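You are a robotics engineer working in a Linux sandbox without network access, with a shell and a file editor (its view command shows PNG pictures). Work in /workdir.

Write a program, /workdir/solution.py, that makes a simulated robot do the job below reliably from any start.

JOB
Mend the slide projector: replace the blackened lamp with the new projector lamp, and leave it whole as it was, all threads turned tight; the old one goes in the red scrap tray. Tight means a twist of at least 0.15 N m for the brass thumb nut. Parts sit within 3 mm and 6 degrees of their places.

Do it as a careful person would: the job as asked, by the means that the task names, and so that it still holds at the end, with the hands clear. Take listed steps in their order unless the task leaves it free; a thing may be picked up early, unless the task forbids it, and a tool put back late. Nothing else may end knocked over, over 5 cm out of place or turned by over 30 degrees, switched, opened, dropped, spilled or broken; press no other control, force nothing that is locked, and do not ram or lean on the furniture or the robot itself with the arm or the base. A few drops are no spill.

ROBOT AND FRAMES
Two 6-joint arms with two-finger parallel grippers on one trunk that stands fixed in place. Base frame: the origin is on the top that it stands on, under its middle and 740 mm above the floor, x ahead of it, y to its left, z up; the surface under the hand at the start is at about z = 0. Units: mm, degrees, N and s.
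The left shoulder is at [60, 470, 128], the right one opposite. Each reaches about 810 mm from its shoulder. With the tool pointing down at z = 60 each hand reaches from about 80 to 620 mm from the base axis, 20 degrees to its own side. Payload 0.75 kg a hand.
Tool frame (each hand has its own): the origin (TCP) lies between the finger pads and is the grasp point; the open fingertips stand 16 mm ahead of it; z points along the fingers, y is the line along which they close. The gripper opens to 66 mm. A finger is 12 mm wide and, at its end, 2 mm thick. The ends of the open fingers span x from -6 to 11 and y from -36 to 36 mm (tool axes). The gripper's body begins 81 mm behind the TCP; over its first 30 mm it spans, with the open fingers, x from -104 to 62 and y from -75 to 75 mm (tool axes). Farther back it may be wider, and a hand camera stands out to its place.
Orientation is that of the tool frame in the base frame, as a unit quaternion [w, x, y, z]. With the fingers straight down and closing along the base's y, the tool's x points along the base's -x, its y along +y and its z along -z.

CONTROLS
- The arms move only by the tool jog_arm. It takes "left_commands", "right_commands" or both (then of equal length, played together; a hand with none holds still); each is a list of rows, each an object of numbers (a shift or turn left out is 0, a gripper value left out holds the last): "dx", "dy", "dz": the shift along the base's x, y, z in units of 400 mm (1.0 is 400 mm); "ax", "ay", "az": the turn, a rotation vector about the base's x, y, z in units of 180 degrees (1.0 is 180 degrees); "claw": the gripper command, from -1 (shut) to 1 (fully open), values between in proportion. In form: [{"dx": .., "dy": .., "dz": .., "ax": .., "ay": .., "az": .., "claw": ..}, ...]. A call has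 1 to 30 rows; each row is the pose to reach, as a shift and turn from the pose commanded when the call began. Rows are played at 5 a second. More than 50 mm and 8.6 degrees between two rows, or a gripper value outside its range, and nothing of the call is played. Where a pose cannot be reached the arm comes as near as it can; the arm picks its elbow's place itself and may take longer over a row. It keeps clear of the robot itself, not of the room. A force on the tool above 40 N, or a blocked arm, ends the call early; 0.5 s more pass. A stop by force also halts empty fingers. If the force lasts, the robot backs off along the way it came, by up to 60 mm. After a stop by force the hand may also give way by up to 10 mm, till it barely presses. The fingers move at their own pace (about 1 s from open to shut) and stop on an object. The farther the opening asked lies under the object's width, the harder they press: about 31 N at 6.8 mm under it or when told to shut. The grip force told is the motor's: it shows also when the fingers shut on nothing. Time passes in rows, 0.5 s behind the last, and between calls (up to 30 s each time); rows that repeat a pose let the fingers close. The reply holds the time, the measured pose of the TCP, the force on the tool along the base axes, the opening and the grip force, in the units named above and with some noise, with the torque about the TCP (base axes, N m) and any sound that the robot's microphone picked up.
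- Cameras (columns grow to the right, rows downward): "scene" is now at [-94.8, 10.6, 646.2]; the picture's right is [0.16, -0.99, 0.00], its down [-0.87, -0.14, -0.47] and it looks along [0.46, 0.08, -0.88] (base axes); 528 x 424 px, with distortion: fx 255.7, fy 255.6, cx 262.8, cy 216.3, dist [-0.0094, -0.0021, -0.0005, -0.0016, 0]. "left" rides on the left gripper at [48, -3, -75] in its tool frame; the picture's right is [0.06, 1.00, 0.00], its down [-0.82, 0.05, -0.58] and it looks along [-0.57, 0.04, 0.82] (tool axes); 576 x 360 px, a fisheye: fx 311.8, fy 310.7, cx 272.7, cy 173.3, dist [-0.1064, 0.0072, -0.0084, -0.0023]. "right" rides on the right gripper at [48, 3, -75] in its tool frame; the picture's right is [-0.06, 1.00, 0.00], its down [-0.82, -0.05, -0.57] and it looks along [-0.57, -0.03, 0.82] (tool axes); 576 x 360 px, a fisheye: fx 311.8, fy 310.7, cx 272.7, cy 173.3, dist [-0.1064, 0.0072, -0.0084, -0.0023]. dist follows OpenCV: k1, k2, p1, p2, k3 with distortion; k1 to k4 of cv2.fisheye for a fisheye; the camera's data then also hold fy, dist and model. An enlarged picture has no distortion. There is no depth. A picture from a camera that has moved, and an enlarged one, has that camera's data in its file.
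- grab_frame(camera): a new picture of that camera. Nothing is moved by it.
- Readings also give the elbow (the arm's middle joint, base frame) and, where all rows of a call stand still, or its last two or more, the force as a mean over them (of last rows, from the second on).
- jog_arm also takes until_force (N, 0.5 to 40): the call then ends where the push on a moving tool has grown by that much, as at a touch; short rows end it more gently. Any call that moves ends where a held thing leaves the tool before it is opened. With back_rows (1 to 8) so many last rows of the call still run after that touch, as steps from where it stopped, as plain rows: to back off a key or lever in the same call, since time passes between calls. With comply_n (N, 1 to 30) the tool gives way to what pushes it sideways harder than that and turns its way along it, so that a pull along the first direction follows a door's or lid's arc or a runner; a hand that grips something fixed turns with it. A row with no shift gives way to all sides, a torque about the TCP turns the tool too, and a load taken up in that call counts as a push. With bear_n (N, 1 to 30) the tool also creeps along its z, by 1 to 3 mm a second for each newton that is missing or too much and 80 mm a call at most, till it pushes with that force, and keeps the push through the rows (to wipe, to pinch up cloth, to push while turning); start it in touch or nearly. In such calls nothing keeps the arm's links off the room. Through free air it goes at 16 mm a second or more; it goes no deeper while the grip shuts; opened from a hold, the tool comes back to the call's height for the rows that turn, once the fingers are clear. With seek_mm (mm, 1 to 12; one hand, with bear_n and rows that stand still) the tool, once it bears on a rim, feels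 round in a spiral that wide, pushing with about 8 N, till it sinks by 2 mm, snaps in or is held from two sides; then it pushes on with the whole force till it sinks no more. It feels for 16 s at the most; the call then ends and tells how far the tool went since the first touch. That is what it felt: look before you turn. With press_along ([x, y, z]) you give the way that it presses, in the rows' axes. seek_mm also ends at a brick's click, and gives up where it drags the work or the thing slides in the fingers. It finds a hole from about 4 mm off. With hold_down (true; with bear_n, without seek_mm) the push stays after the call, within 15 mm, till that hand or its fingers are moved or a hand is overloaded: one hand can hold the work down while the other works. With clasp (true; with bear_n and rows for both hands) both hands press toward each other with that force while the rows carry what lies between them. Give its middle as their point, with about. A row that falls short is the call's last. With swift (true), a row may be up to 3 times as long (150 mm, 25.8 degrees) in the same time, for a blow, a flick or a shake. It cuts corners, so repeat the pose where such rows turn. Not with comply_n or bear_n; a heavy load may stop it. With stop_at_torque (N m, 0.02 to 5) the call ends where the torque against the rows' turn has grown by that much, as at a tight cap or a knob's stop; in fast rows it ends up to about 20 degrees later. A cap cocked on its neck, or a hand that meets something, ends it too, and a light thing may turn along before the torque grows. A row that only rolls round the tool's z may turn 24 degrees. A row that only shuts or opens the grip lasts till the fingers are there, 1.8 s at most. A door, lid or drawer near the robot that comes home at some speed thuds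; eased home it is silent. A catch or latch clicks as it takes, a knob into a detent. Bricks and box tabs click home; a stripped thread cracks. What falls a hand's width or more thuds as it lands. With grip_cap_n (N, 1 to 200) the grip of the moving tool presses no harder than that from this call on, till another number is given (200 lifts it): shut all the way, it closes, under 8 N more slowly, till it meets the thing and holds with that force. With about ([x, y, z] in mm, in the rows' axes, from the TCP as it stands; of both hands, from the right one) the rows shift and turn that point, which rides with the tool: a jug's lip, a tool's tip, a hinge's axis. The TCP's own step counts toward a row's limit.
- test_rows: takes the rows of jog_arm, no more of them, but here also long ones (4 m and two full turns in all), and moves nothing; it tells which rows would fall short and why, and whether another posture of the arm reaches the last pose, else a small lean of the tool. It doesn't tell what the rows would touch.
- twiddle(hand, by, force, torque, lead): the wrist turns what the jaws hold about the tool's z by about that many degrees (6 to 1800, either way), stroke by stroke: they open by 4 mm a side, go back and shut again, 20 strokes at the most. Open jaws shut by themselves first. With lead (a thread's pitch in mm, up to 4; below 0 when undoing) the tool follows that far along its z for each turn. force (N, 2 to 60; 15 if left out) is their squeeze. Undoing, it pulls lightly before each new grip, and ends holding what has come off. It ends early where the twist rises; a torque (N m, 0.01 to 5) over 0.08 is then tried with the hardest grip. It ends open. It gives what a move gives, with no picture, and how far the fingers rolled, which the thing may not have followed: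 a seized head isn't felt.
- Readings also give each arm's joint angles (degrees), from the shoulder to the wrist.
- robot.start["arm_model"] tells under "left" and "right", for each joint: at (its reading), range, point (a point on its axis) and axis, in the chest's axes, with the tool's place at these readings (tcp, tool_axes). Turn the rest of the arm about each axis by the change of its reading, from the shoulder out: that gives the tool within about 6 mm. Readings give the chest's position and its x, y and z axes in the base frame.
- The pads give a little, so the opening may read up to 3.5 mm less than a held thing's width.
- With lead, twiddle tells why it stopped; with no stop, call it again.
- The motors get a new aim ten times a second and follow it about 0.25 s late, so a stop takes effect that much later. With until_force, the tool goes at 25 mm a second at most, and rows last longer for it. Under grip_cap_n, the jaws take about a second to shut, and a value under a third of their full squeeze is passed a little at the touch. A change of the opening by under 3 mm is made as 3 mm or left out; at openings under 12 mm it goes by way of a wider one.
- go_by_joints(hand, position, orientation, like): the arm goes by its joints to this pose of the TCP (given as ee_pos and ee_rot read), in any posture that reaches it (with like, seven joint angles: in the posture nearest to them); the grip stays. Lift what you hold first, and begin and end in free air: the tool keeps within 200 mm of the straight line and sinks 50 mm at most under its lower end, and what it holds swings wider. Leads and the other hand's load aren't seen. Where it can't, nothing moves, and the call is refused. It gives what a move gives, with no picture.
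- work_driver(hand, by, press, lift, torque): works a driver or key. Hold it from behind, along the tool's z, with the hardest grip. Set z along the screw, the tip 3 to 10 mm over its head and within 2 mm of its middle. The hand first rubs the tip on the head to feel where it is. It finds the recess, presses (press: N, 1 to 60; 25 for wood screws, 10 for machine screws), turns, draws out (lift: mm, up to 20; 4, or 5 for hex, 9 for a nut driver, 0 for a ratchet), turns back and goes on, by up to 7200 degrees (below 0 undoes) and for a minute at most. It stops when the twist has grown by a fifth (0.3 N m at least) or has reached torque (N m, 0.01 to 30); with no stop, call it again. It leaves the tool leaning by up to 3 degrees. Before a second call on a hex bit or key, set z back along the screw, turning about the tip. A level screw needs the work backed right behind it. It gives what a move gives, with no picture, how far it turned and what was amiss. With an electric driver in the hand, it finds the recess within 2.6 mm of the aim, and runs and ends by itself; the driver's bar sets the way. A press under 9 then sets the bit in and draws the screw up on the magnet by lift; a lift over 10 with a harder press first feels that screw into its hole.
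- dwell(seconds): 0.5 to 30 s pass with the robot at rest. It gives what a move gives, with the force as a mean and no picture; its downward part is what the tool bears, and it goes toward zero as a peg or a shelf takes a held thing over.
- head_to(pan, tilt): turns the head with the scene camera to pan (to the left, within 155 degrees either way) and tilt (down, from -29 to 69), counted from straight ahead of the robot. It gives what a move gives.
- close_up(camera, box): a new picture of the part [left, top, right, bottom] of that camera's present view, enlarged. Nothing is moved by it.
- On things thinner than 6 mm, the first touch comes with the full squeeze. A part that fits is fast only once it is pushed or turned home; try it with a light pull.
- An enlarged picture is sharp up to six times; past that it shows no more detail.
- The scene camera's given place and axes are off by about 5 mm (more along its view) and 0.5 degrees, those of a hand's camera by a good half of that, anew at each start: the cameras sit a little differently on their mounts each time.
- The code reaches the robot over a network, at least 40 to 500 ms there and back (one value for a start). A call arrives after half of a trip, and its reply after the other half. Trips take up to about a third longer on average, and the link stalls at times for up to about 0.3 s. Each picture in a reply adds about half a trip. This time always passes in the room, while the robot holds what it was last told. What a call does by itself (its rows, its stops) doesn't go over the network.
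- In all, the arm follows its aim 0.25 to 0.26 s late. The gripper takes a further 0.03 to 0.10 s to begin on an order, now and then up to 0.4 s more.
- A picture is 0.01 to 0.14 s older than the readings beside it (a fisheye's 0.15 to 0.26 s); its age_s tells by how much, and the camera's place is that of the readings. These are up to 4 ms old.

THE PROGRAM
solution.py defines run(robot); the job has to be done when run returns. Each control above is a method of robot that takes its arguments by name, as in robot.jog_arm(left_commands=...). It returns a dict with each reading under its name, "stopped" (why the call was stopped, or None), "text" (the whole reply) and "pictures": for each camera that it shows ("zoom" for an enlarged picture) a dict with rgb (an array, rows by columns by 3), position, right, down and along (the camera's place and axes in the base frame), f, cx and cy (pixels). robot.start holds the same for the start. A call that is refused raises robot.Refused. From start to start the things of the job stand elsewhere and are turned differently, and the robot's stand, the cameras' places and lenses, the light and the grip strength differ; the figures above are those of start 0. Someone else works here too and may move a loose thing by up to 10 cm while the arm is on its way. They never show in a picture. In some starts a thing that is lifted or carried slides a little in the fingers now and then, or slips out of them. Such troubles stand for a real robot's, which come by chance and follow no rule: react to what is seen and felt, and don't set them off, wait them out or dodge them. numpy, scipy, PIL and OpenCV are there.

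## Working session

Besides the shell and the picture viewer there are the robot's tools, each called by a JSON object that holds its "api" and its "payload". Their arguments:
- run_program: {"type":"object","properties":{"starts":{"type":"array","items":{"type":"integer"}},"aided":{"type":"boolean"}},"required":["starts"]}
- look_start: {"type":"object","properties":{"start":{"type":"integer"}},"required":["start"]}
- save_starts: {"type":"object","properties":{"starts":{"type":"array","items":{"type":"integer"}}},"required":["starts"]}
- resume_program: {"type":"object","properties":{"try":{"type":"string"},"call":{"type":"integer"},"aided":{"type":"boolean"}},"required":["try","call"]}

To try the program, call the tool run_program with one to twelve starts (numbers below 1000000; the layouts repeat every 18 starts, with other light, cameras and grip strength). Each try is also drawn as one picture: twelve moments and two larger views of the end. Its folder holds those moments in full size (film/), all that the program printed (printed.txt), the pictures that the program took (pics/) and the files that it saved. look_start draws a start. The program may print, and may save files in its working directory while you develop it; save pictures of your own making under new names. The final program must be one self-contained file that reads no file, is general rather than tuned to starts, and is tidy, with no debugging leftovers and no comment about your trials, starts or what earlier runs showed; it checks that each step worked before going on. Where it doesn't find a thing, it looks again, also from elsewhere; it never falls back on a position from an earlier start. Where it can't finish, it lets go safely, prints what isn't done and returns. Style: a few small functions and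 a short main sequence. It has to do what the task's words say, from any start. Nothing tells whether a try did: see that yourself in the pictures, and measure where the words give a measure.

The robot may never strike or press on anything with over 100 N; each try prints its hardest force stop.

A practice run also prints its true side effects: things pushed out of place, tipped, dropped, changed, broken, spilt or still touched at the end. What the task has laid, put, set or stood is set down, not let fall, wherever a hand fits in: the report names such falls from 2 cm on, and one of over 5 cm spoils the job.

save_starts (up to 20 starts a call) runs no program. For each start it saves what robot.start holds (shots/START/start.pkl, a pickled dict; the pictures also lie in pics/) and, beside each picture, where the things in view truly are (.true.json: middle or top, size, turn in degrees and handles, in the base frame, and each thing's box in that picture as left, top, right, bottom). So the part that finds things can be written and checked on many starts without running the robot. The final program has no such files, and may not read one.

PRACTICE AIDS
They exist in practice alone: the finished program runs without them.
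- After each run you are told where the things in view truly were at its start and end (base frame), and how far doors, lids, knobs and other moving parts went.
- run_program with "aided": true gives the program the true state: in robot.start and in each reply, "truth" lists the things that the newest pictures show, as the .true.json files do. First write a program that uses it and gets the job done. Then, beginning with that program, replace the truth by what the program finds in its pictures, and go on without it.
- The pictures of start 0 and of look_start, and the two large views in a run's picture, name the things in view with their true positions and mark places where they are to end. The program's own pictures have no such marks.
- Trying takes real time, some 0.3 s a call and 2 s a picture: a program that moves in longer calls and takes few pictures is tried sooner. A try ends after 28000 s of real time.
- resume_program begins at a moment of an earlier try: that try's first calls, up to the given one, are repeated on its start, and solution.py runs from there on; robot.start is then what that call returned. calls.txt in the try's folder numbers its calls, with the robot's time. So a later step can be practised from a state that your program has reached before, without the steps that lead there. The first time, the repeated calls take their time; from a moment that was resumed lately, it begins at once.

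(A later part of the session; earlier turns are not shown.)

```bash
cd /workdir && cat src/b_fit.py
```

```text
# ---------------------------------------------------------------- shapes, and fitting them to pictures

class Solid:
    """A convex piece. Its sharp edges always show, its blunt ones only as an outline."""

    def __init__(self, pts, tint=None, sharp=40., hides=True, shows=True):
        self.pts = np.asarray(pts, float)
        self.tint, self.hides, self.shows = tint, hides, shows
        hull = ConvexHull(self.pts)
        self.planes = np.unique(hull.equations.round(5) + (0, 0, 0, 0.1), axis=0)
        face, corner = np.nonzero(hull.neighbors > np.arange(len(hull.neighbors))[:, None])
        sides = np.stack([hull.equations[face, :3], hull.equations[hull.neighbors[face, corner], :3]], 1)
        ends = np.stack([hull.simplices[face, (corner + 1) % 3], hull.simplices[face, (corner + 2) % 3]], 1)
        bend = (sides[:, 0] * sides[:, 1]).sum(1)
        real = bend < 0.99999
        self.ends, self.sides = ends[real], sides[real]
        self.sharp = bend[real] < np.cos(np.radians(sharp))
        self.centre = (self.pts.max(0) + self.pts.min(0)) / 2
        self.radius = np.linalg.norm(self.pts - self.centre, axis=1).max()

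    def edges(self, eye):
        facing = np.einsum('nsk,nk->ns', self.sides, eye - self.pts[self.ends[:, 0]]) > 0
        return self.ends[(facing[:, 0] != facing[:, 1]) | (self.sharp & facing[:, 0])]

    def span(self, eye, rays):
        """Where the rays enter and leave the piece, in units of their length."""
        slope = rays @ self.planes[:, :3].T
        with np.errstate(divide='ignore', invalid='ignore'):
            t = -(self.planes[:, :3] @ eye + self.planes[:, 3]) / np.where(slope == 0, 1e-12, slope)
        return np.where(slope < 0, t, -1e9).max(1), np.where(slope >= 0, t, 1e9).min(1)


class Mark:
    """A line on a surface that faces along `normal`: a hole's rim, a slot, a seam."""
    hides, shows, tint = False, True, None

    def __init__(self, pts, normal, closed=True):
        self.pts, self.normal = np.asarray(pts, float), np.asarray(normal, float)
        i = np.arange(len(self.pts) - (not closed))
        self.ends = np.stack([i, (i + 1) % len(self.pts)], 1)

    def edges(self, eye):
        return self.ends[unit(eye - self.pts[self.ends[:, 0]]) @ self.normal > 0.08]


def box(x, y, z, round_=0., **kw):
    corners = np.array([(a, b, c) for a in x for b in y for c in z], float)
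    if not round_:
        return Solid(corners, **kw)
    out = np.sign(corners - corners.mean(0))
    ball = unit([(i, j, 3 - i - j) for i in range(4) for j in range(4 - i)])
    return Solid(((corners - round_ * out)[:, None] + round_ * out[:, None] * ball).reshape(-1, 3), **kw)


def ring(r, h, at=(0, 0), axis='z', n=32):
    a = np.arange(n) * 2 * np.pi / n
    u, v, w = at[0] + r * np.cos(a), at[1] + r * np.sin(a), np.full(n, float(h))
    return np.column_stack({'z': (u, v, w), 'x': (w, u, v), 'y': (u, w, v)}[axis])


def lathe(profile, at=(0, 0), axis='z', n=32, **kw):
    return Solid(np.vstack([ring(r, h, at, axis, n) for r, h in profile]), **kw)


def hidden(things, q, slack=0.8):
    """Which of the points q lie behind a piece of things = [(pieces, pose)], all in the camera's frame."""
    out = np.zeros(len(q), bool)
    far = np.linalg.norm(q, axis=1)
    for pieces, T in things:
        eye, rays = inv(T)[:3, 3], (q / far[:, None]) @ T[:3, :3]
        for s in pieces:
            if s.hides:
                to = s.centre - eye
                near = np.nonzero(~out & (to @ to - (rays @ to) ** 2 < s.radius ** 2))[0]
                if len(near):
                    enter, leave = s.span(eye, rays[near])
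                    out[near[(np.minimum(leave, far[near]) - np.maximum(enter, 0) > slack)]] = True
    return out


def outline(view, things, used, step):
    """Points about `step` pixels apart on the visible edges of the used things.

    Rows: thing, piece, first corner, second corner, way between them, point (3), way ahead (3)."""
    rows = []
    for k in used:
        pieces, T = things[k]
        eye = inv(T)[:3, 3]
        for j, s in enumerate(pieces):
            ends = s.edges(eye) if s.shows else ()
            if not len(ends):
                continue
            a, b = s.pts[ends[:, 0]], s.pts[ends[:, 1]]
            qa, qb = apply(T, a), apply(T, b)
            size = np.linalg.norm(view.pixels(qa) - view.pixels(qb), axis=1)
            size = np.where((qa[:, 2] > 8) & (qb[:, 2] > 8), np.minimum(size, 2000), 0)
            total = np.cumsum(size)
            at = np.arange(step / 2, total[-1], step)
            e = np.searchsorted(total, at)
            t = (1 - (total[e] - at) / size[e])[:, None]
            rows.append(np.column_stack([np.full(len(e), k), np.full(len(e), j), ends[e], t,
                                         a[e] + t * (b[e] - a[e]), unit(b[e] - a[e])]))
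    rows = np.vstack(rows) if rows else np.zeros((0, 11))
    q = placed(rows, [T for _, T in things])
    keep = view.inside(view.pixels(q), 3) & (q[:, 2] > 0.42 * np.linalg.norm(q, axis=1))
    rows, q = rows[keep], q[keep]
    return rows[~hidden(things, q)]


def placed(rows, poses, ahead=0.):
    T = np.asarray(poses)[rows[:, 0].astype(int)]
    return np.einsum('nij,nj->ni', T[:, :3, :3], rows[:, 5:8] + ahead * rows[:, 8:11]) + T[:, :3, 3]


def tones(view):
    """The picture in tones that make edges in shade and in light about equally strong."""
    if not hasattr(view, 'tones'):
        rgb = cv2.GaussianBlur(view.rgb.astype(np.float32), (0, 0), 0.8)
        t = np.log(rgb + 0.25 * np.median(rgb) + 4)
        grey = t.mean(2, keepdims=True)
        view.tones = np.ascontiguousarray(grey + 1.6 * (t - grey))
    return view.tones


def across(view, rows, poses, reach):
    """Pixels and normals of outline points, and the strength of edges up to `reach` pixels to both sides."""
    uv = view.pixels(placed(rows, poses))
    along = unit(view.pixels(placed(rows, poses, 0.2)) - uv)
    normal = along[:, ::-1] * (1, -1)
    s = np.arange(-reach - 2, reach + 3)
    total = 0
    for side in (-2, -1, 0, 1, 2):
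        at = (uv + side * along)[:, None] + s[None, :, None] * normal[:, None]
        total = total + cv2.remap(tones(view), at.astype(np.float32), None, cv2.INTER_LINEAR,
                                  borderMode=cv2.BORDER_REPLICATE) / 5
    return uv, normal, np.linalg.norm(total[:, 2:] - total[:, :-2], axis=2) / 2


EDGE = 0.022        # strength from which a change of tone counts as an edge


def match(view, rows, poses, spread):
    """For each outline point the likeliest edge: its pixel, the normal and a weight."""
    reach = int(2.5 * spread + 2)
    uv, normal, g = across(view, rows, poses, reach)
    mid = g[:, 1:-1]
    s = np.arange(-reach, reach + 1)
    clear = mid ** 2 / (mid ** 2 + (2 * EDGE) ** 2)
    score = np.where((mid >= g[:, :-2]) & (mid > g[:, 2:]) & (mid > EDGE / 2), clear, 0) * np.exp(-0.5 * (s / spread) ** 2)
    best, i = score.argmax(1), np.arange(len(uv))
    lo, top, hi = g[i, best], g[i, best + 1], g[i, best + 2]
    off = s[best] + np.clip(0.5 * (hi - lo) / np.maximum(2 * top - lo - hi, 1e-9), -0.5, 0.5)
    return uv + off[:, None] * normal, normal, np.where(score[i, best] > 0, clear[i, best], 0)


class Fit:
    """Moves the things in one or more views till their edges lie on the pictures' edges.

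    scenes(x) gives for each view its things as [(pieces, pose in the camera's frame)]; x is drawn
    toward 0 with the given spread; `used` tells which things count, the others only hide."""

    def __init__(self, views, scenes, spread, used, x=None, steps=(8, 5, 3, 2, 1.5, 1.5), gap_px=5):
        spread = np.asarray(spread, float)
        prior = np.diag(spread ** -2.) if spread.ndim == 1 else np.linalg.inv(spread)
        self.views, self.scenes = views, scenes
        self.x = np.zeros(len(prior)) if x is None else np.array(x, float)
        self.info = np.zeros_like(prior)
        for px in steps:
            self.rows = [outline(v, s, used, gap_px * (2 if px > 3 else 1)) for v, s in zip(views, scenes(self.x))]
            if sum(map(len, self.rows)) < 6:
                self.off = self.weight = self.thing = np.zeros(0)
                break
            self.found = [match(v, r, [T for _, T in s], px) if len(r) else (np.zeros((0, 2)),) * 2 + (np.zeros(0),)
                          for v, r, s in zip(views, self.rows, scenes(self.x))]
            self.weight = np.concatenate([f[2] for f in self.found])
            self.thing = np.concatenate([r[:, 0] for r in self.rows])
            start, off = self.x, self.misses(self.x)
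            J = np.column_stack([(self.misses(start + d) - off) / 0.01 for d in 0.01 * np.eye(len(start))])
            for _ in range(4):
                self.off = off + J @ (self.x - start)
                w = self.weight / (1 + (self.off / (0.5 * px)) ** 2) / (4 * max(px / 1.5, 1))
                self.info = J.T @ (J * w[:, None])
                self.x = self.x - np.linalg.solve(self.info + prior, J.T @ (w * self.off) + prior @ self.x)
        self.cov = np.linalg.inv(self.info + prior)

    def misses(self, x):
        return np.concatenate([((v.pixels(placed(r, [T for _, T in s])) - f[0]) * f[1]).sum(1)
                               for v, r, s, f in zip(self.views, self.rows, self.scenes(x), self.found)])

    def share(self, thing=None, px=1.2):
        """The part of the outline (of that thing) that lies on an edge; a short outline counts less."""
        of = self.thing == thing if thing is not None else self.thing >= 0
        return float(np.sum((np.abs(self.off[of]) < px) & (self.weight[of] > 0.15)) / max(of.sum(), 30))


def shifts(view, things, used, reach, most=4):
    """The turns of the camera (about its own x and y) that best slide the outline onto edges."""
    rows = outline(view, things, used, 8)
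    if len(rows) < 6:
        return [np.zeros(3)]
    uv, normal, _ = across(view, rows, [T for _, T in things], 1)
    gx, gy = (cv2.Sobel(tones(view), cv2.CV_32F, i, 1 - i) / 8 for i in (1, 0))
    way = np.round(np.arctan2(normal[:, 1], normal[:, 0]) / np.pi * 8).astype(int) % 8
    score = np.zeros((2 * reach + 1,) * 2, np.float32)
    for k in set(way):
        c, s = np.cos(k * np.pi / 8), np.sin(k * np.pi / 8)
        g = np.maximum(((c * gx + s * gy) ** 2 - 3 * (c * gy - s * gx) ** 2).sum(2), 0).astype(np.float32)
        g = np.pad(cv2.GaussianBlur(cv2.dilate(g / (g + 4 * EDGE ** 2), np.ones((3, 3))), (0, 0), 2.5), reach)
        for u, v in uv[way == k].round().astype(int):
            score += g[v:v + 2 * reach + 1, u:u + 2 * reach + 1]
    v, u = np.nonzero(score >= cv2.dilate(score, np.ones((11, 11))))
    best = np.argsort(-score[v, u])[:most]
    a, b = view.rays(uv.mean(0) + np.column_stack([u[best], v[best]]) - reach), view.rays(uv.mean(0))
    return list(np.degrees(np.cross(a, b)))


# ---------------------------------------------------------------- colours, and finding things by them
# Tints are log(red / green) and log(blue / green), counted from the table's in the same camera.

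TINTS = {'teal': (-0.15, 0.08), 'brass': (0.27, -0.7), 'red': (0.75, 0.), 'blue': (-0.24, 0.55), 'wood': (0.25, -0.15),
         'copper': (0.5, -0.4), 'steel': (0.06, 0.17), 'dark': None}


def hues(view):
    if not hasattr(view, 'hues'):
        t = np.log(cv2.GaussianBlur(view.rgb.astype(np.float32), (0, 0), 1.) + 4)
        view.hues = np.dstack([t[..., 0] - t[..., 1], t[..., 2] - t[..., 1], t[..., 1]])
    return view.hues


def table_hue(view):
    """The commonest colour of what lies in front of the robot."""
    spots = np.mgrid[0:450:8, -400:400:8, 0:1].reshape(3, -1).T
    q = apply(inv(view.T), spots)
    uv = view.pixels(q).round().astype(int)
    uv = uv[view.inside(uv) & (q[:, 2] > 50)]
    seen = hues(view)[uv[:, 1], uv[:, 0]]
    seen = seen[seen[:, 2] > np.percentile(seen[:, 2], 80) - 0.6]
    hue = np.median(seen, 0)
    for reach in (0.12, 0.08, 0.05, 0.05):
        hue = np.median(seen[np.linalg.norm(seen[:, :2] - hue[:2], axis=1) < reach], 0)
    return hue


def tinted(view, table, tint):
    """For each pixel, from 0 to 1, how well it shows this tint."""
    off = hues(view) - table.astype(np.float32)
    light = np.clip(2.5 * off[..., 2] + 2.6, 0, 1)
    if tint == 'dark':
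        return 1 - np.clip(2.5 * off[..., 2] + 1.7, 0, 1)
    if tint == 'table':
        return light * np.exp(-0.5 * ((off[..., :2] ** 2).sum(2) / 0.04 ** 2 + np.maximum(off[..., 2], 0) ** 2 / 0.2 ** 2))
    want = np.float32(TINTS[tint])
    much = np.clip(off[..., :2] @ want / (want @ want), 0.7, 1.7)
    near = np.exp(-0.5 * ((off[..., :2] - much[..., None] * want) ** 2).sum(2) / (0.02 + 0.2 * norm(want)) ** 2)
    return near * light if tint == 'steel' else near


def paint(view, scene, value=lambda piece: 1):
    """A picture of scene = [(pieces, pose in the camera's frame)], each piece with its value."""
    out = np.zeros((view.h, view.w), np.uint8)
    pieces = [(s, apply(T, s.pts)) for some, T in scene for s in some if isinstance(s, Solid)]
    for s, q in sorted(pieces, key=lambda p: -np.linalg.norm(p[1], axis=1).mean()):
        if q[:, 2].max() > 20:
            cv2.fillConvexPoly(out, cv2.convexHull(np.clip(view.pixels(q), -4000, 4000).round().astype(np.int32)), value(s))
    return out


def on_level(view, uv, z):
    """Where the ray through a pixel is at this height."""
    ray = view.T[:3, :3] @ view.rays(np.asarray(uv, float))
    return view.T[:3, 3] + ray * (z - view.T[2, 3]) / min(ray[2], -0.05)


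def guesses(view, thing, parts, others, likely):
    """Poses of a thing on the table (with its parts, [(pieces, pose on it)]) that suit the colours, best first.

    others: what else is known to be in the picture; likely(point) tells where the thing may be."""
    names, table, eye = list(TINTS), table_hue(view), inv(view.T)
    unknown = cv2.dilate(paint(view, others), np.ones((3, 3))) > 0
    maps = {k: np.where(unknown, 0, 2 * tinted(view, table, k) ** 0.5 - 1).astype(np.float32)
            for k in {s.tint for some, _ in parts for s in some if s.tint}}
    _, _, stats, centres = cv2.connectedComponentsWithStats(np.uint8(maps[thing.tint] > 0.3))
    blobs = [centres[i] for i in np.argsort(-stats[:, 4]) if i and stats[i, 4] > 5]
    out = []
    for rest in thing.rests:
        middle = apply(rest, thing.centre)
        period = thing.period if rest[2, 2] ** 2 > 0.5 else 360
        for seed in [p for p in (on_level(view, uv, middle[2]) for uv in blobs[:60]) if likely(p)][:5]:
            for yaw in np.arange(0, max(period, 1), 12):
                T = thing.resting(seed, yaw, rest)
                drawn = paint(view, [(some, eye @ T @ at) for some, at in parts], lambda s: names.index(s.tint) + 1 if s.tint else 99)
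                cover, shift = slide(drawn, {names.index(k) + 1: m for k, m in maps.items()})
                out.append((cover, pose(on_level(view, view.pixels(apply(eye, seed)) + shift, seed[2]) - seed) @ T))
    distinct = []
    for cover, T in sorted(out, key=lambda g: -g[0]):
        if cover > 0.05 and likely(apply(T, thing.centre)) and all(norm(gap(T, other) * (1, 1, 1, 0.8, 0.8, 0.8)) > 30 for other in distinct):
            distinct.append(T)
        if len(distinct) == 4:
            break
    return distinct


def slide(drawn, maps):
    """How well, from -1 to 1, a drawing's values can be laid on their maps, and the shift that does it."""
    x, y, w, h = cv2.boundingRect(drawn)
    if w * h < 9 or w * h > drawn.size * 0.9:
        return -1., np.zeros(2)
    r, total, weight = int(0.5 * max(w, h)) + 2, 0, 0
    for value, m in maps.items():
        mask = np.float32(drawn[y:y + h, x:x + w] == value)
        if mask.any():
            window = cv2.getRectSubPix(m, (w + 2 * r, h + 2 * r), (x + (w - 1) / 2, y + (h - 1) / 2))
            total = total + cv2.matchTemplate(window, mask, cv2.TM_CCORR) / mask.sum() ** 0.7
            weight += mask.sum() ** 0.3
    if not weight:
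        return -1., np.zeros(2)
    _, best, _, at = cv2.minMaxLoc(total)
    return best / weight, np.array(at, float) - r
```

```bash
cd /workdir && cat src/d_shapes.py src/f_bench.py
```

```text
# ---------------------------------------------------------------- the things
# The projector's frame has its origin on the table under the lamp, with x toward the lens.
# Every other thing has its origin in the middle of its underside.

Hold = namedtuple('Hold', 'T width')        # the tool's pose in a thing's frame, and what the jaws then span
DOWN = np.diag([-1., 1, -1, 1])             # a tool that points down
TIPS = np.array([2.5, 0, 15.8])             # the middle between the fingertips


class Shape:
    """Pieces to be seen, and boxes (low corner, high corner) to keep clear of."""

    def __init__(self, pieces, boxes=None):
        self.pieces = pieces
        self.boxes = np.array(boxes or bounds(pieces), float)
        self.skin = np.vstack([skin(*b) for b in self.boxes])
        low, high = self.skin.min(0), self.skin.max(0)
        self.centre, self.size = (low + high) / 2, high - low

    def distance(self, pts):
        far = np.linalg.norm(np.maximum(np.abs(pts - self.centre) - self.size / 2, 0), axis=1)
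        near = pts[far < 40, None]
        out = np.maximum(self.boxes[:, 0] - near, near - self.boxes[:, 1])
        far[far < 40] = (np.linalg.norm(np.maximum(out, 0), axis=2) + np.minimum(out.max(2), 0)).min(1)
        return far


class Thing(Shape):
    """T is its pose on what it is `on`: an arm, the projector, or None for the table.

    period: the turn after which it looks the same (0 if round); rests: how it can lie about;
    seat: its place on the projector; mouths: heights over the seat at which it meets something that it must fit."""

    def __init__(self, name, pieces, tint, period, rests=(np.eye(4),), boxes=None,
                 seat=None, mouths=(), holds=(), side_holds=(), squeeze=20, weight=0., push=4):
        super().__init__(pieces, boxes)
        self.name, self.tint, self.period, self.rests = name, tint, period, rests
        self.seat, self.mouths, self.holds, self.side_holds = seat, mouths, holds, side_holds
        self.squeeze, self.weight, self.push = squeeze, weight, push
        self.corners = np.vstack([s.pts for s in pieces])
        self.on, self.T = None, None

    def now(self):
        return self.T if self.on is None else self.on.now() @ self.T

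    def put_at(self, T, on):
        self.on, self.T = on, T if on is None else inv(on.now()) @ T

    def middle(self):
        return apply(self.now(), self.centre)

    def resting(self, place, yaw, rest):
        """Its pose on the table with its middle over that place."""
        return flat(*place[:2], 0, yaw) @ pose(-apply(rest, self.centre) * (1, 1, 0)) @ rest

    def upright(self):
        return self.now()[2, 2] > 0.8


def bounds(pieces):
    return [(s.pts.min(0), s.pts.max(0)) for s in pieces if isinstance(s, Solid)]


def skin(low, high, step=16):
    """Points on a box."""
    grid = np.stack(np.meshgrid(*[np.linspace(a, b, int((b - a) / step) + 2) for a, b in zip(low, high)]), -1).reshape(-1, 3)
    return grid[(np.isclose(grid, low) | np.isclose(grid, high)).any(1)]


def blocks(*spans):
    return Shape([box(*s) for s in spans])


def from_above(depth, width, yaws, tilts=(0,), tips=TIPS):
    """Holds with the fingertips down to this height of the thing."""
    return [Hold(flat(0, 0, depth + abs(tilt) / 12, yaw) @ DOWN @ spin(1, tilt) @ pose(-tips), width)
            for tilt in tilts for yaw in yaws]


def from_side(places, past=(8, 4)):
    """Holds across a round thing at (height, width), with the fingertips so far past its axis."""
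    return [Hold(flat(0, 0, height) @ spin(1, 90 + tilt) @ spin(2, flip) @ pose(p * UP - TIPS), width)
            for p in past for height, width in places for tilt, flip in ((0, 180), (0, 0), (-20, 180), (-20, 0), (20, 180))]


def lying(radius):
    return pose(radius * UP) @ spin(1, 90)


def rounded(x, y, r, z):
    corners = np.repeat([(1, 1, 0), (-1, 1, 0), (-1, -1, 0), (1, -1, 0)], 4, 0)
    return corners * (x - r, y - r, 0) + ring(r, z, n=16)


def make_projector():
    body = [box((-58.8, 190.8), (-58.8, 58.8), (0, 34), 4, tint='dark'), box((59, 72), (-45, 45), (30, 125), 2.5),
            box((72, 116), (-36, 36), (26, 120), 7.7, tint='teal'), box((62.2, 68), (-74.8, 74.8), (64, 111.7)),
            lathe([(27, 110), (27, 146.2)], (0, 84), 'x', tint='teal'), lathe([(24, 140), (24, 168)], (0, 84), 'x'),
            lathe([(25, 167), (25, 186)], (0, 84), 'x', tint='dark')]
    posts = [lathe(profile, (0, y), n=16) for y in (-38, 38)
             for profile in ([(5.5, 34), (5.5, 139)], [(2.9, 139), (2.9, 173.5), (2.3, 174.4)])]
    socket = [lathe([(19, 34), (19, 46)]), Mark(ring(6.3, 44), UP)]
    return Thing('projector', body + posts + socket, 'teal', 360)


def make_nut(y):
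    pieces = [lathe([(11.7, 19.5), (11.7, 31)], tint='brass'), lathe([(6.5, 0), (6.5, 19.6)], tint='brass')]
    return Thing('thumb nut', pieces, 'brass', 0, (np.eye(4), lying(6.5) @ spin(1, -15)), seat=flat(0, y, 162), mouths=(12.4,),
                 holds=from_above(13, 23.4, (0, 90, 180, 270), tips=TIPS * UP), side_holds=from_side([(25, 23.4)], (6,)))


def make_hood():
    pieces = [box((-47, 47), (-53, 53), (0, 128), tint='teal'), box((-28, 28), (-12, 12), (127, 145.3), 3, tint='dark')]
    tilts = (0, -12, 12, -22, 22, -32, 32)
    return Thing('hood', pieces, 'teal', 180, seat=flat(0, 0, 34), mouths=(107, 15), squeeze=200, weight=1.,
                 holds=from_above(131.5, 24, (0, 180), tilts) + from_above(131.5, 56, (90, 270), tilts[1:]))


def make_baffle():
    slots = [Mark([(-30, y - 0.9, 1.5), (30, y - 0.9, 1.5), (30, y + 0.9, 1.5), (-30, y + 0.9, 1.5)], UP)
             for y in (-26, -20, -14, 14, 20, 26)]
    pieces = [box((-41, 41), (-47, 47), (0, 1.5), tint='copper'), box((-18, 18), (-6, 6), (0, 17), 2)] + slots
    return Thing('heat baffle', pieces, 'copper', 180, seat=flat(0, 0, 139), mouths=(35.4,), squeeze=200,
                 holds=from_above(5, 12, (0, 180), (0, -12, 12)))


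def make_chimney():
    pieces = [lathe([(23, 0), (23, 26.3)]), Mark(ring(20, 26.3), UP), lathe([(22.3, 26.5), (22.3, 73)], hides=False, shows=False),
              lathe([(22.9, 73), (22.9, 96.5), (22.5, 100.5)], sharp=50), Mark(ring(5.8, 100.5), UP),
              lathe([(22, 99), (22, 100)], tint='steel', shows=False)]
    return Thing('chimney', pieces, 'steel', 0, (np.eye(4), lying(23)), seat=flat(0, 0, 34), mouths=(84, 12),
                 holds=from_above(80, 45.5, (70, 110, 250, 290), (0, -12, 12)), side_holds=from_side([(45, 45), (15, 46)]))


def make_lamp(name, dome):
    pieces = [lathe([(3.9, 0), (5.9, 2.8), (5.9, 11.5)], n=16), lathe([(14.4, 11.5), (14.4, 27.7)], tint='brass'),
              lathe([(14.4, 27.7), (16, 32), (16, 73)], hides=dome == 'dark'),
              lathe([(16, 73), (15.2, 80), (10.8, 85), (1, 87.5)], tint=dome)]
    return Thing(name, pieces, 'brass' if dome == 'dark' else dome, 0, (lying(18),), seat=flat(0, 0, 35), mouths=(11,), squeeze=28, push=20,
                 holds=from_above(65, 32, (70, 110, 250, 290)),
                 side_holds=from_side([(38, 32), (20, 28.8), (45, 32), (56, 32), (67, 32)]))


def make_tray():
    pieces = [Solid(np.vstack([rounded(64, 49, 9, 0), rounded(65, 50, 9, 29.5)]), 'red', sharp=100, hides=False),
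              Mark(rounded(62, 47, 6, 30), UP)]
    walls = [((-65, -50, 0), (-62, 50, 30)), ((62, -50, 0), (65, 50, 30)), ((-65, -50, 0), (65, -47, 30)), ((-65, 47, 0), (65, 50, 30))]
    return Thing('scrap tray', pieces, 'red', 180, boxes=walls + [((-65, -50, 0), (65, 50, 3))])


def make_board():
    pieces = [box((-55, 55), (-45, 45), (0, 7.6), tint='wood'), box((-15, 15), (-7, 23), (7.6, 20.8), tint='wood'),
              Mark(ring(6.7, 20.8, (0, 8)), UP)]
    return Thing('lamp board', pieces, 'wood', 360)


# ---------------------------------------------------------------- the robot's own shape

def make_finger(side):
    """A finger in the tool's frame, with the jaws shut; it is seen a little too thick, so that it hides its own edges."""
    z = np.r_[np.linspace(15.8, -50, 9), -78]
    x0, x1, y0, y1 = (np.interp(-z, (-15.8, 50), ends) for ends in ((-0.9, -24.7), (8.7, 24.1), (0, 6.5), (1.8, 23.1)))
    corners = np.array([[(x, side * y, h) for x in (a, b) for y in (c, d)] for a, b, c, d, h in zip(x0, x1, y0, y1, z)])
    finger = Shape([Solid(np.vstack([corners[[0, -2, -1]].reshape(-1, 3) + d for d in product((-1, 1), (-0.8, 0.8), (0.6,))]))],
                   [(corners[i:i + 2].min((0, 1)), corners[i:i + 2].max((0, 1))) for i in range(9)])
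    finger.skin = np.vstack([corners, (corners[:, :2] + corners[:, 2:]).repeat(2, 1) / 2]).reshape(-1, 3)
    finger.exact = [Solid(corners[[0, -2]].reshape(-1, 3), sharp=100)]
    return finger


FINGERS = {side: make_finger(side) for side in (-1, 1)}
HAND = blocks(((-22, 24), (-75, 75), (-112, -78)), ((-28, 28), (-32, 32), (-230, -105)),
              ((-106, -20), (-24, 24), (-142, -92)), ((20, 62), (-10, 10), (-100, -70)))
FOREARM, UPPER_ARM = blocks(((-35, 35), (-35, 35), (-30, 320))), blocks(((-40, 40), (-35, 35), (130, 330)))
POLE = Shape([Solid([(x - z * 0.3, y, z) for x in (-26, 26) for y in (-26, 26) for z in (0, 520)]), box((-48, 48), (-48, 48), (0, 20))],
             [((-48, -48, 0), (48, 48, 20))] + [((-50 - z * 0.3, -26, z), (26 - z * 0.3, 26, z + 80)) for z in range(0, 640, 80)])
FOOT = blocks(((-105, 105), (-45, 45), (-128, -103)), ((-75, 75), (-100, 100), (-128, -103)),
              ((-60, 60), (-60, 60), (-128, 60)), ((-210, -50), (-50, 50), (-128, -45)))


# ---------------------------------------------------------------- the bench: seeing

CELL, CORNER = 10., np.array([-400., -800.])        # the map of the table
TALL = 280.                                         # height taken for anything large that is not known
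SURE = 0.65                                         # share of its outline by which a thing counts as seen


class Bench:
    """The table with its things, the robot's eyes and arms, and what is known of them."""

    def __init__(self, robot):
        self.belief = Belief(left=Arm.spread, right=Arm.spread, head=Head.spread, projector=np.array([30, 30, 10]))
        self.robot, self.head = robot, Head(robot, self.belief)
        self.arms = [Arm(robot, side, self.belief) for side in ('left', 'right')]
        self.projector, self.tray, self.board = make_projector(), make_tray(), make_board()
        self.nuts, self.hood, self.baffle, self.chimney = [make_nut(-38), make_nut(38)], make_hood(), make_baffle(), make_chimney()
        self.old, self.new = make_lamp('old lamp', 'dark'), make_lamp('new lamp', 'blue')
        parts = [*self.nuts, self.hood, self.baffle, self.chimney, self.old]
        for part in parts:
            part.on, part.T = self.projector, part.seat
        self.things = [self.projector, *parts, self.new, self.tray, self.board]
        self.stand = [(POLE, np.eye(4))] + [(FOOT, pose(arm.chain.shoulder)) for arm in self.arms]
        self.bare = self.to_wall = None
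        self.reserved = []

    def known(self):
        return [t for t in self.things if (t.on if isinstance(t.on, Thing) else t).T is not None]

    def other(self, arm):
        return self.arms[arm is self.arms[0]]

    def robot_in(self, view, eye):
        """The robot's own pieces, as that eye sees them."""
        shapes = self.stand + [s for arm in self.arms for s in arm.shapes()[:2 if arm is eye else 5]]
        return [(shape.pieces, inv(view.T) @ T) for shape, T in shapes]

    def scene(self, view, eye, without=()):
        return [(t.pieces, inv(view.T) @ t.now()) for t in self.known() if t not in without] + self.robot_in(view, eye)

    def fit(self, view, eye, loose, camera=np.full(6, 1e-3), slides=None):
        """Fit things, each loose = {thing: (frame, spread)} about its frame, and the camera; the first thing leads.

        Returns the fit, the first thing's share, and the things' poses. slides: reach, in mm, of a search beforehand."""
        things = list(loose)
        before = [inv(frame) @ t.now() for t, (frame, _) in loose.items()]
        rest = self.scene(view, eye, things)
        poses = lambda x: [frame @ nudge(v) @ T for (frame, _), v, T in zip(loose.values(), x[6:].reshape(-1, 6), before)]

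        def scenes(x):
            fixed, free = inv(view.T), inv(view.T @ nudge(x[:6]))
            return [[(t.pieces, (fixed if t.on is eye else free) @ T) for t, T in zip(things, poses(x))] + rest]

        spread = np.concatenate([camera] + [s for _, s in loose.values()])
        used, middle = range(len(things)), apply(inv(view.T), things[0].middle())
        px, whole = view.f[0] / norm(middle), camera[3] > 0.1

        def slid(x, most):
            for turn in shifts(view, scenes(x)[0], used, int(np.clip(slides * px, 8, 130)), most):
                way = loose[things[0]][0][:3, :3].T @ view.T[:3, :3] @ (rot(turn).T @ middle - middle)
                yield x + np.r_[(np.r_[0, 0, 0, turn, 0, 0, 0] if whole else np.r_[np.zeros(6), way]), np.zeros(len(x) - 9)]

        def starts():
            yield np.zeros(len(spread))
            if slides:
                yield from slid(np.zeros(len(spread)), 2)
                for x in np.random.default_rng(0).normal(size=(10, len(spread))):
                    yield from slid(x * spread * (np.arange(len(x)) < 12), 1)

        best, steps = (-1, None), (max(2.2 * px, 8), max(1.4 * px, 6), 5, 3, 2, 1.5, 1.5)
        for i, x in enumerate(starts()):
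            fit = Fit([view], scenes, spread, used, x, steps)
            best = max(best, (fit.share(None if whole or len(things) > 1 else 0, max(1.2, 0.35 * px)), fit), key=lambda b: b[0])
            if best[0] > 0.85 - 0.03 * i:
                break
        return best[1], best[0], poses(best[1].x)

    def play_of(self, thing, eye, doubt):
        """The frame about which a thing may be off, and by how much."""
        if thing.on is eye:
            return eye.now() @ pose(TIPS), np.array([doubt + 1.5, 0.5, doubt + 1.5, 1, doubt + 4, 1.5])
        tilt = 1.5 if thing.on is None and thing.upright() else 4
        return pose(thing.middle()), np.array([doubt, doubt, min(doubt, 4), tilt, tilt, 1 + doubt / 2])

    def look(self, eye, thing, doubt=3., view=None):
        """Measure a thing that is within about `doubt` mm of where it is thought to be. Returns how well it was seen."""
        view = view or eye.picture(thing.middle(), norm(thing.size) / 2 + 4 + 1.5 * doubt)
        loose = {t: self.play_of(thing, eye, doubt) for t in [thing] + [t for t in self.things if t.on is thing]}
        _, share, poses = self.fit(view, eye, loose, slides=2.5 * doubt * (doubt > 2))
        if share < SURE + 0.1 and doubt < 5:
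            return self.look(eye, thing, 7.)
        if share > SURE:
            thing.put_at(poses[0], thing.on)
        return share

    def sight(self, eye, part=None, doubt=1.5, radius=75):
        """Measure the eye against the projector, and with it the thing in its hand and the given part."""
        projector = self.projector
        view = eye.picture(apply(projector.now(), (20, 0, 115)) if part is None else part.middle(), radius + 2 * doubt)
        loose = {projector: (projector.now(), np.full(6, 1e-3))}
        for t in self.known():
            if t is part or t.on is eye:
                loose[t] = self.play_of(t, eye, doubt if t.on is eye else 3.)
            elif t.on is projector and (t in self.nuts or t is self.hood or self.hood.on is not projector):
                loose[t] = t.now(), np.array([0.4, 0.4, 0.3, 0.15, 0.15, 0.4])
        fit, share, poses = self.fit(view, eye, loose, np.repeat([1.6, 0.45], 3) * doubt, 4 * doubt * (doubt > 2))
        if share < (0.7 if doubt < 8 else 0.6):
            if doubt < 8:
                return self.sight(eye, part, 9., radius + 20)
            raise Trouble('the projector is not where it was')
        place, seen = projector.now(), inv(view.T @ nudge(fit.x[:6])) @ projector.now()
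        for k, (t, T) in enumerate(zip(loose, poses)):
            if (t is part or t.on is eye) and fit.share(k, 2) > 0.6:
                t.put_at(T, t.on)
            elif t is part:
                raise Trouble('the %s is not where it was' % t.name)

        def miss(x, p):
            d = seen @ inv(place @ flat(p[0], p[1], 0, p[2])) @ view.pose(x)
            return np.r_[d[:3, 3], rotvec(d)]

        self.belief.loosen('projector', np.array([0.15, 0.15, 0.05]) * (100 if doubt > 8 else 1))
        self.belief.loosen(eye.side, 0.03 * (np.arange(len(eye.spread)) < 6))
        self.learn([((eye.side, 'projector'), miss, fit.cov[:6, :6] + np.diag([0.15] * 3 + [0.04] * 3) ** 2)])

    def learn(self, sightings):
        self.belief.learn(sightings)
        x, y, yaw = self.belief['projector']
        self.projector.T = self.projector.T @ flat(x, y, 0, yaw)
        self.belief.x[self.belief.part['projector']] = 0

    def sight_fingers(self, arm):
        """Measure the camera against its own fingers."""
        view, mount = arm.picture(apply(arm.now(), (0, 0, 0)), 38), arm.belief[arm.side][30:]
        scenes = lambda x: [[(FINGERS[s].exact, inv(arm.camera() @ nudge(x[:6])) @ pose((0, s * (arm.width + x[6]) / 2, 0)))
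                             for s in FINGERS]]
        tips = apply(inv(arm.camera()), TIPS)
        starts = [np.r_[tips - rot(turn).T @ tips, np.zeros(4)] for turn in shifts(view, scenes(np.zeros(7))[0], (0, 1), 70, 3)]
        fit = max((Fit([view], scenes, [4] * 3 + [0.3] * 3 + [0.5], (0, 1), x, (14, 10, 7, 5, 3, 2, 2)) for x in starts),
                  key=lambda f: f.share(px=2))
        if fit.share(px=2) > 0.8:
            self.learn([((arm.side,), lambda x: x[30:] - mount - fit.x[:6], fit.cov[:6, :6] + np.diag([0.3] * 3 + [0.1] * 3) ** 2)])

    def spot(self, eye, thing, near=None, view=None):
        """Find a thing on the table by its colours, and make sure of it by its edges."""
        view, was = view or eye.wide(), (thing.on, thing.T)
        parts = [t for t in self.things if t.on is thing]
        likely = lambda p: (self.to_wall is None or self.on_map(self.to_wall, p) > 15) and (
            norm(p) < 750 if near is None else norm((p - near)[:2]) < 170)
        found, close, at = [], None, None
        for T in guesses(view, thing, [(thing.pieces, np.eye(4))] + [(t.pieces, t.T) for t in parts],
                         self.scene(view, eye, [thing, self.board, self.tray] + parts), likely):
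            best = max([f[0] for f in found], default=0)
            thing.on, thing.T = None, T
            if best > 0.85 or best > 0.7 and norm(thing.middle() - at) > 25:
                break
            if close is None or norm(thing.middle() - at) > 25:
                at = thing.middle()
                close = eye.picture(at, norm(thing.size) / 2 + 25)
            found.append((self.look(eye, thing, 8., close), thing.T))
        share, T = max(found, key=lambda f: f[0], default=(0, None))
        if share < SURE:
            thing.on, thing.T = was
            return False
        if thing.period == 180 and was[1] is not None and was[0] is None and T[:3, 0] @ was[1][:3, 0] < 0:
            T = T @ spin(2, 180)
        thing.T = flat(*T[:2, 3], 0, bearing(T[:, 0])) if thing is self.projector else T
        return True

    # -- room

    def map_table(self, view):
        """For each cell of the table's level: how far to the edge of the bare table, and to something large and unknown."""
        cells = np.moveaxis(np.mgrid[:120, :160], 0, -1) * CELL + CORNER
        q = apply(inv(view.T), np.dstack([cells, np.zeros(cells.shape[:2])]))
        uv = view.pixels(q)
        u, v = np.clip(uv, 0, (view.w - 1, view.h - 1)).round().astype(int).transpose(2, 0, 1)
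        covered = cv2.dilate(paint(view, self.scene(view, self.head)), np.ones((9, 9)))
        seen = view.inside(uv) & (q[..., 2] > 0.5 * np.linalg.norm(q, axis=2)) & (covered[v, u] == 0)
        bare = seen & (cv2.medianBlur(tinted(view, table_hue(view), 'table'), 5)[v, u] > 0.15)
        bare = ndimage.binary_opening(bare | ~seen, iterations=3) & bare
        other = ~bare[tuple(ndimage.distance_transform_edt(~seen, return_distances=False, return_indices=True))]
        label, _ = ndimage.label(ndimage.binary_opening(other, iterations=2, border_value=1))
        large = (label > 0) & (np.bincount(label.ravel())[label] > 500)
        self.bare, self.to_wall = (CELL * ndimage.distance_transform_edt(m) for m in (bare, ~large))

    @staticmethod
    def on_map(values, pts):
        return ndimage.map_coordinates(values, ((np.atleast_2d(pts)[:, :2] - CORNER) / CELL).T, order=1, mode='nearest')

    def clearance(self, pts, shapes, walls=True):
        far = np.full(len(pts), 99.)
        if self.to_wall is not None:
            to_wall = np.hypot(np.maximum(self.on_map(self.to_wall, pts) - CELL, 0), np.maximum(pts[:, 2] - TALL, 0))
            far = np.where(walls, to_wall, far)
        for shape, T in shapes:
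            far = np.minimum(far, shape.distance(apply(inv(T), pts)))
        return far

    def obstacles(self, arm, skip=()):
        return [(t, t.now()) for t in self.known() if t.on is not arm and t not in skip] + self.stand

    def room(self, arm, qs, width=None, skip=(), other=None):
        """The least room, beyond a margin, that the arm has at these joint angles.

        Things in skip don't count; other: the other arm's shapes, if it is to be elsewhere by then."""
        own, margins = arm.shapes(np.atleast_2d(qs), width), [1.5, 1.5, 7, 12, 13]
        if arm.held and arm.held not in skip:
            own, margins = own + [(arm.held, own[2][1] @ arm.held.T)], margins + [4]
        pts = [apply(T, shape.skin).reshape(-1, 3) for shape, T in own]
        margin, pts = np.repeat(margins, [len(p) for p in pts]), np.vstack(pts)
        shapes = self.obstacles(arm, skip) + (self.other(arm).shapes() if other is None else other)
        return float(np.min(np.minimum(self.clearance(pts, shapes, margin < 13), pts[:, 2]) - margin))
```

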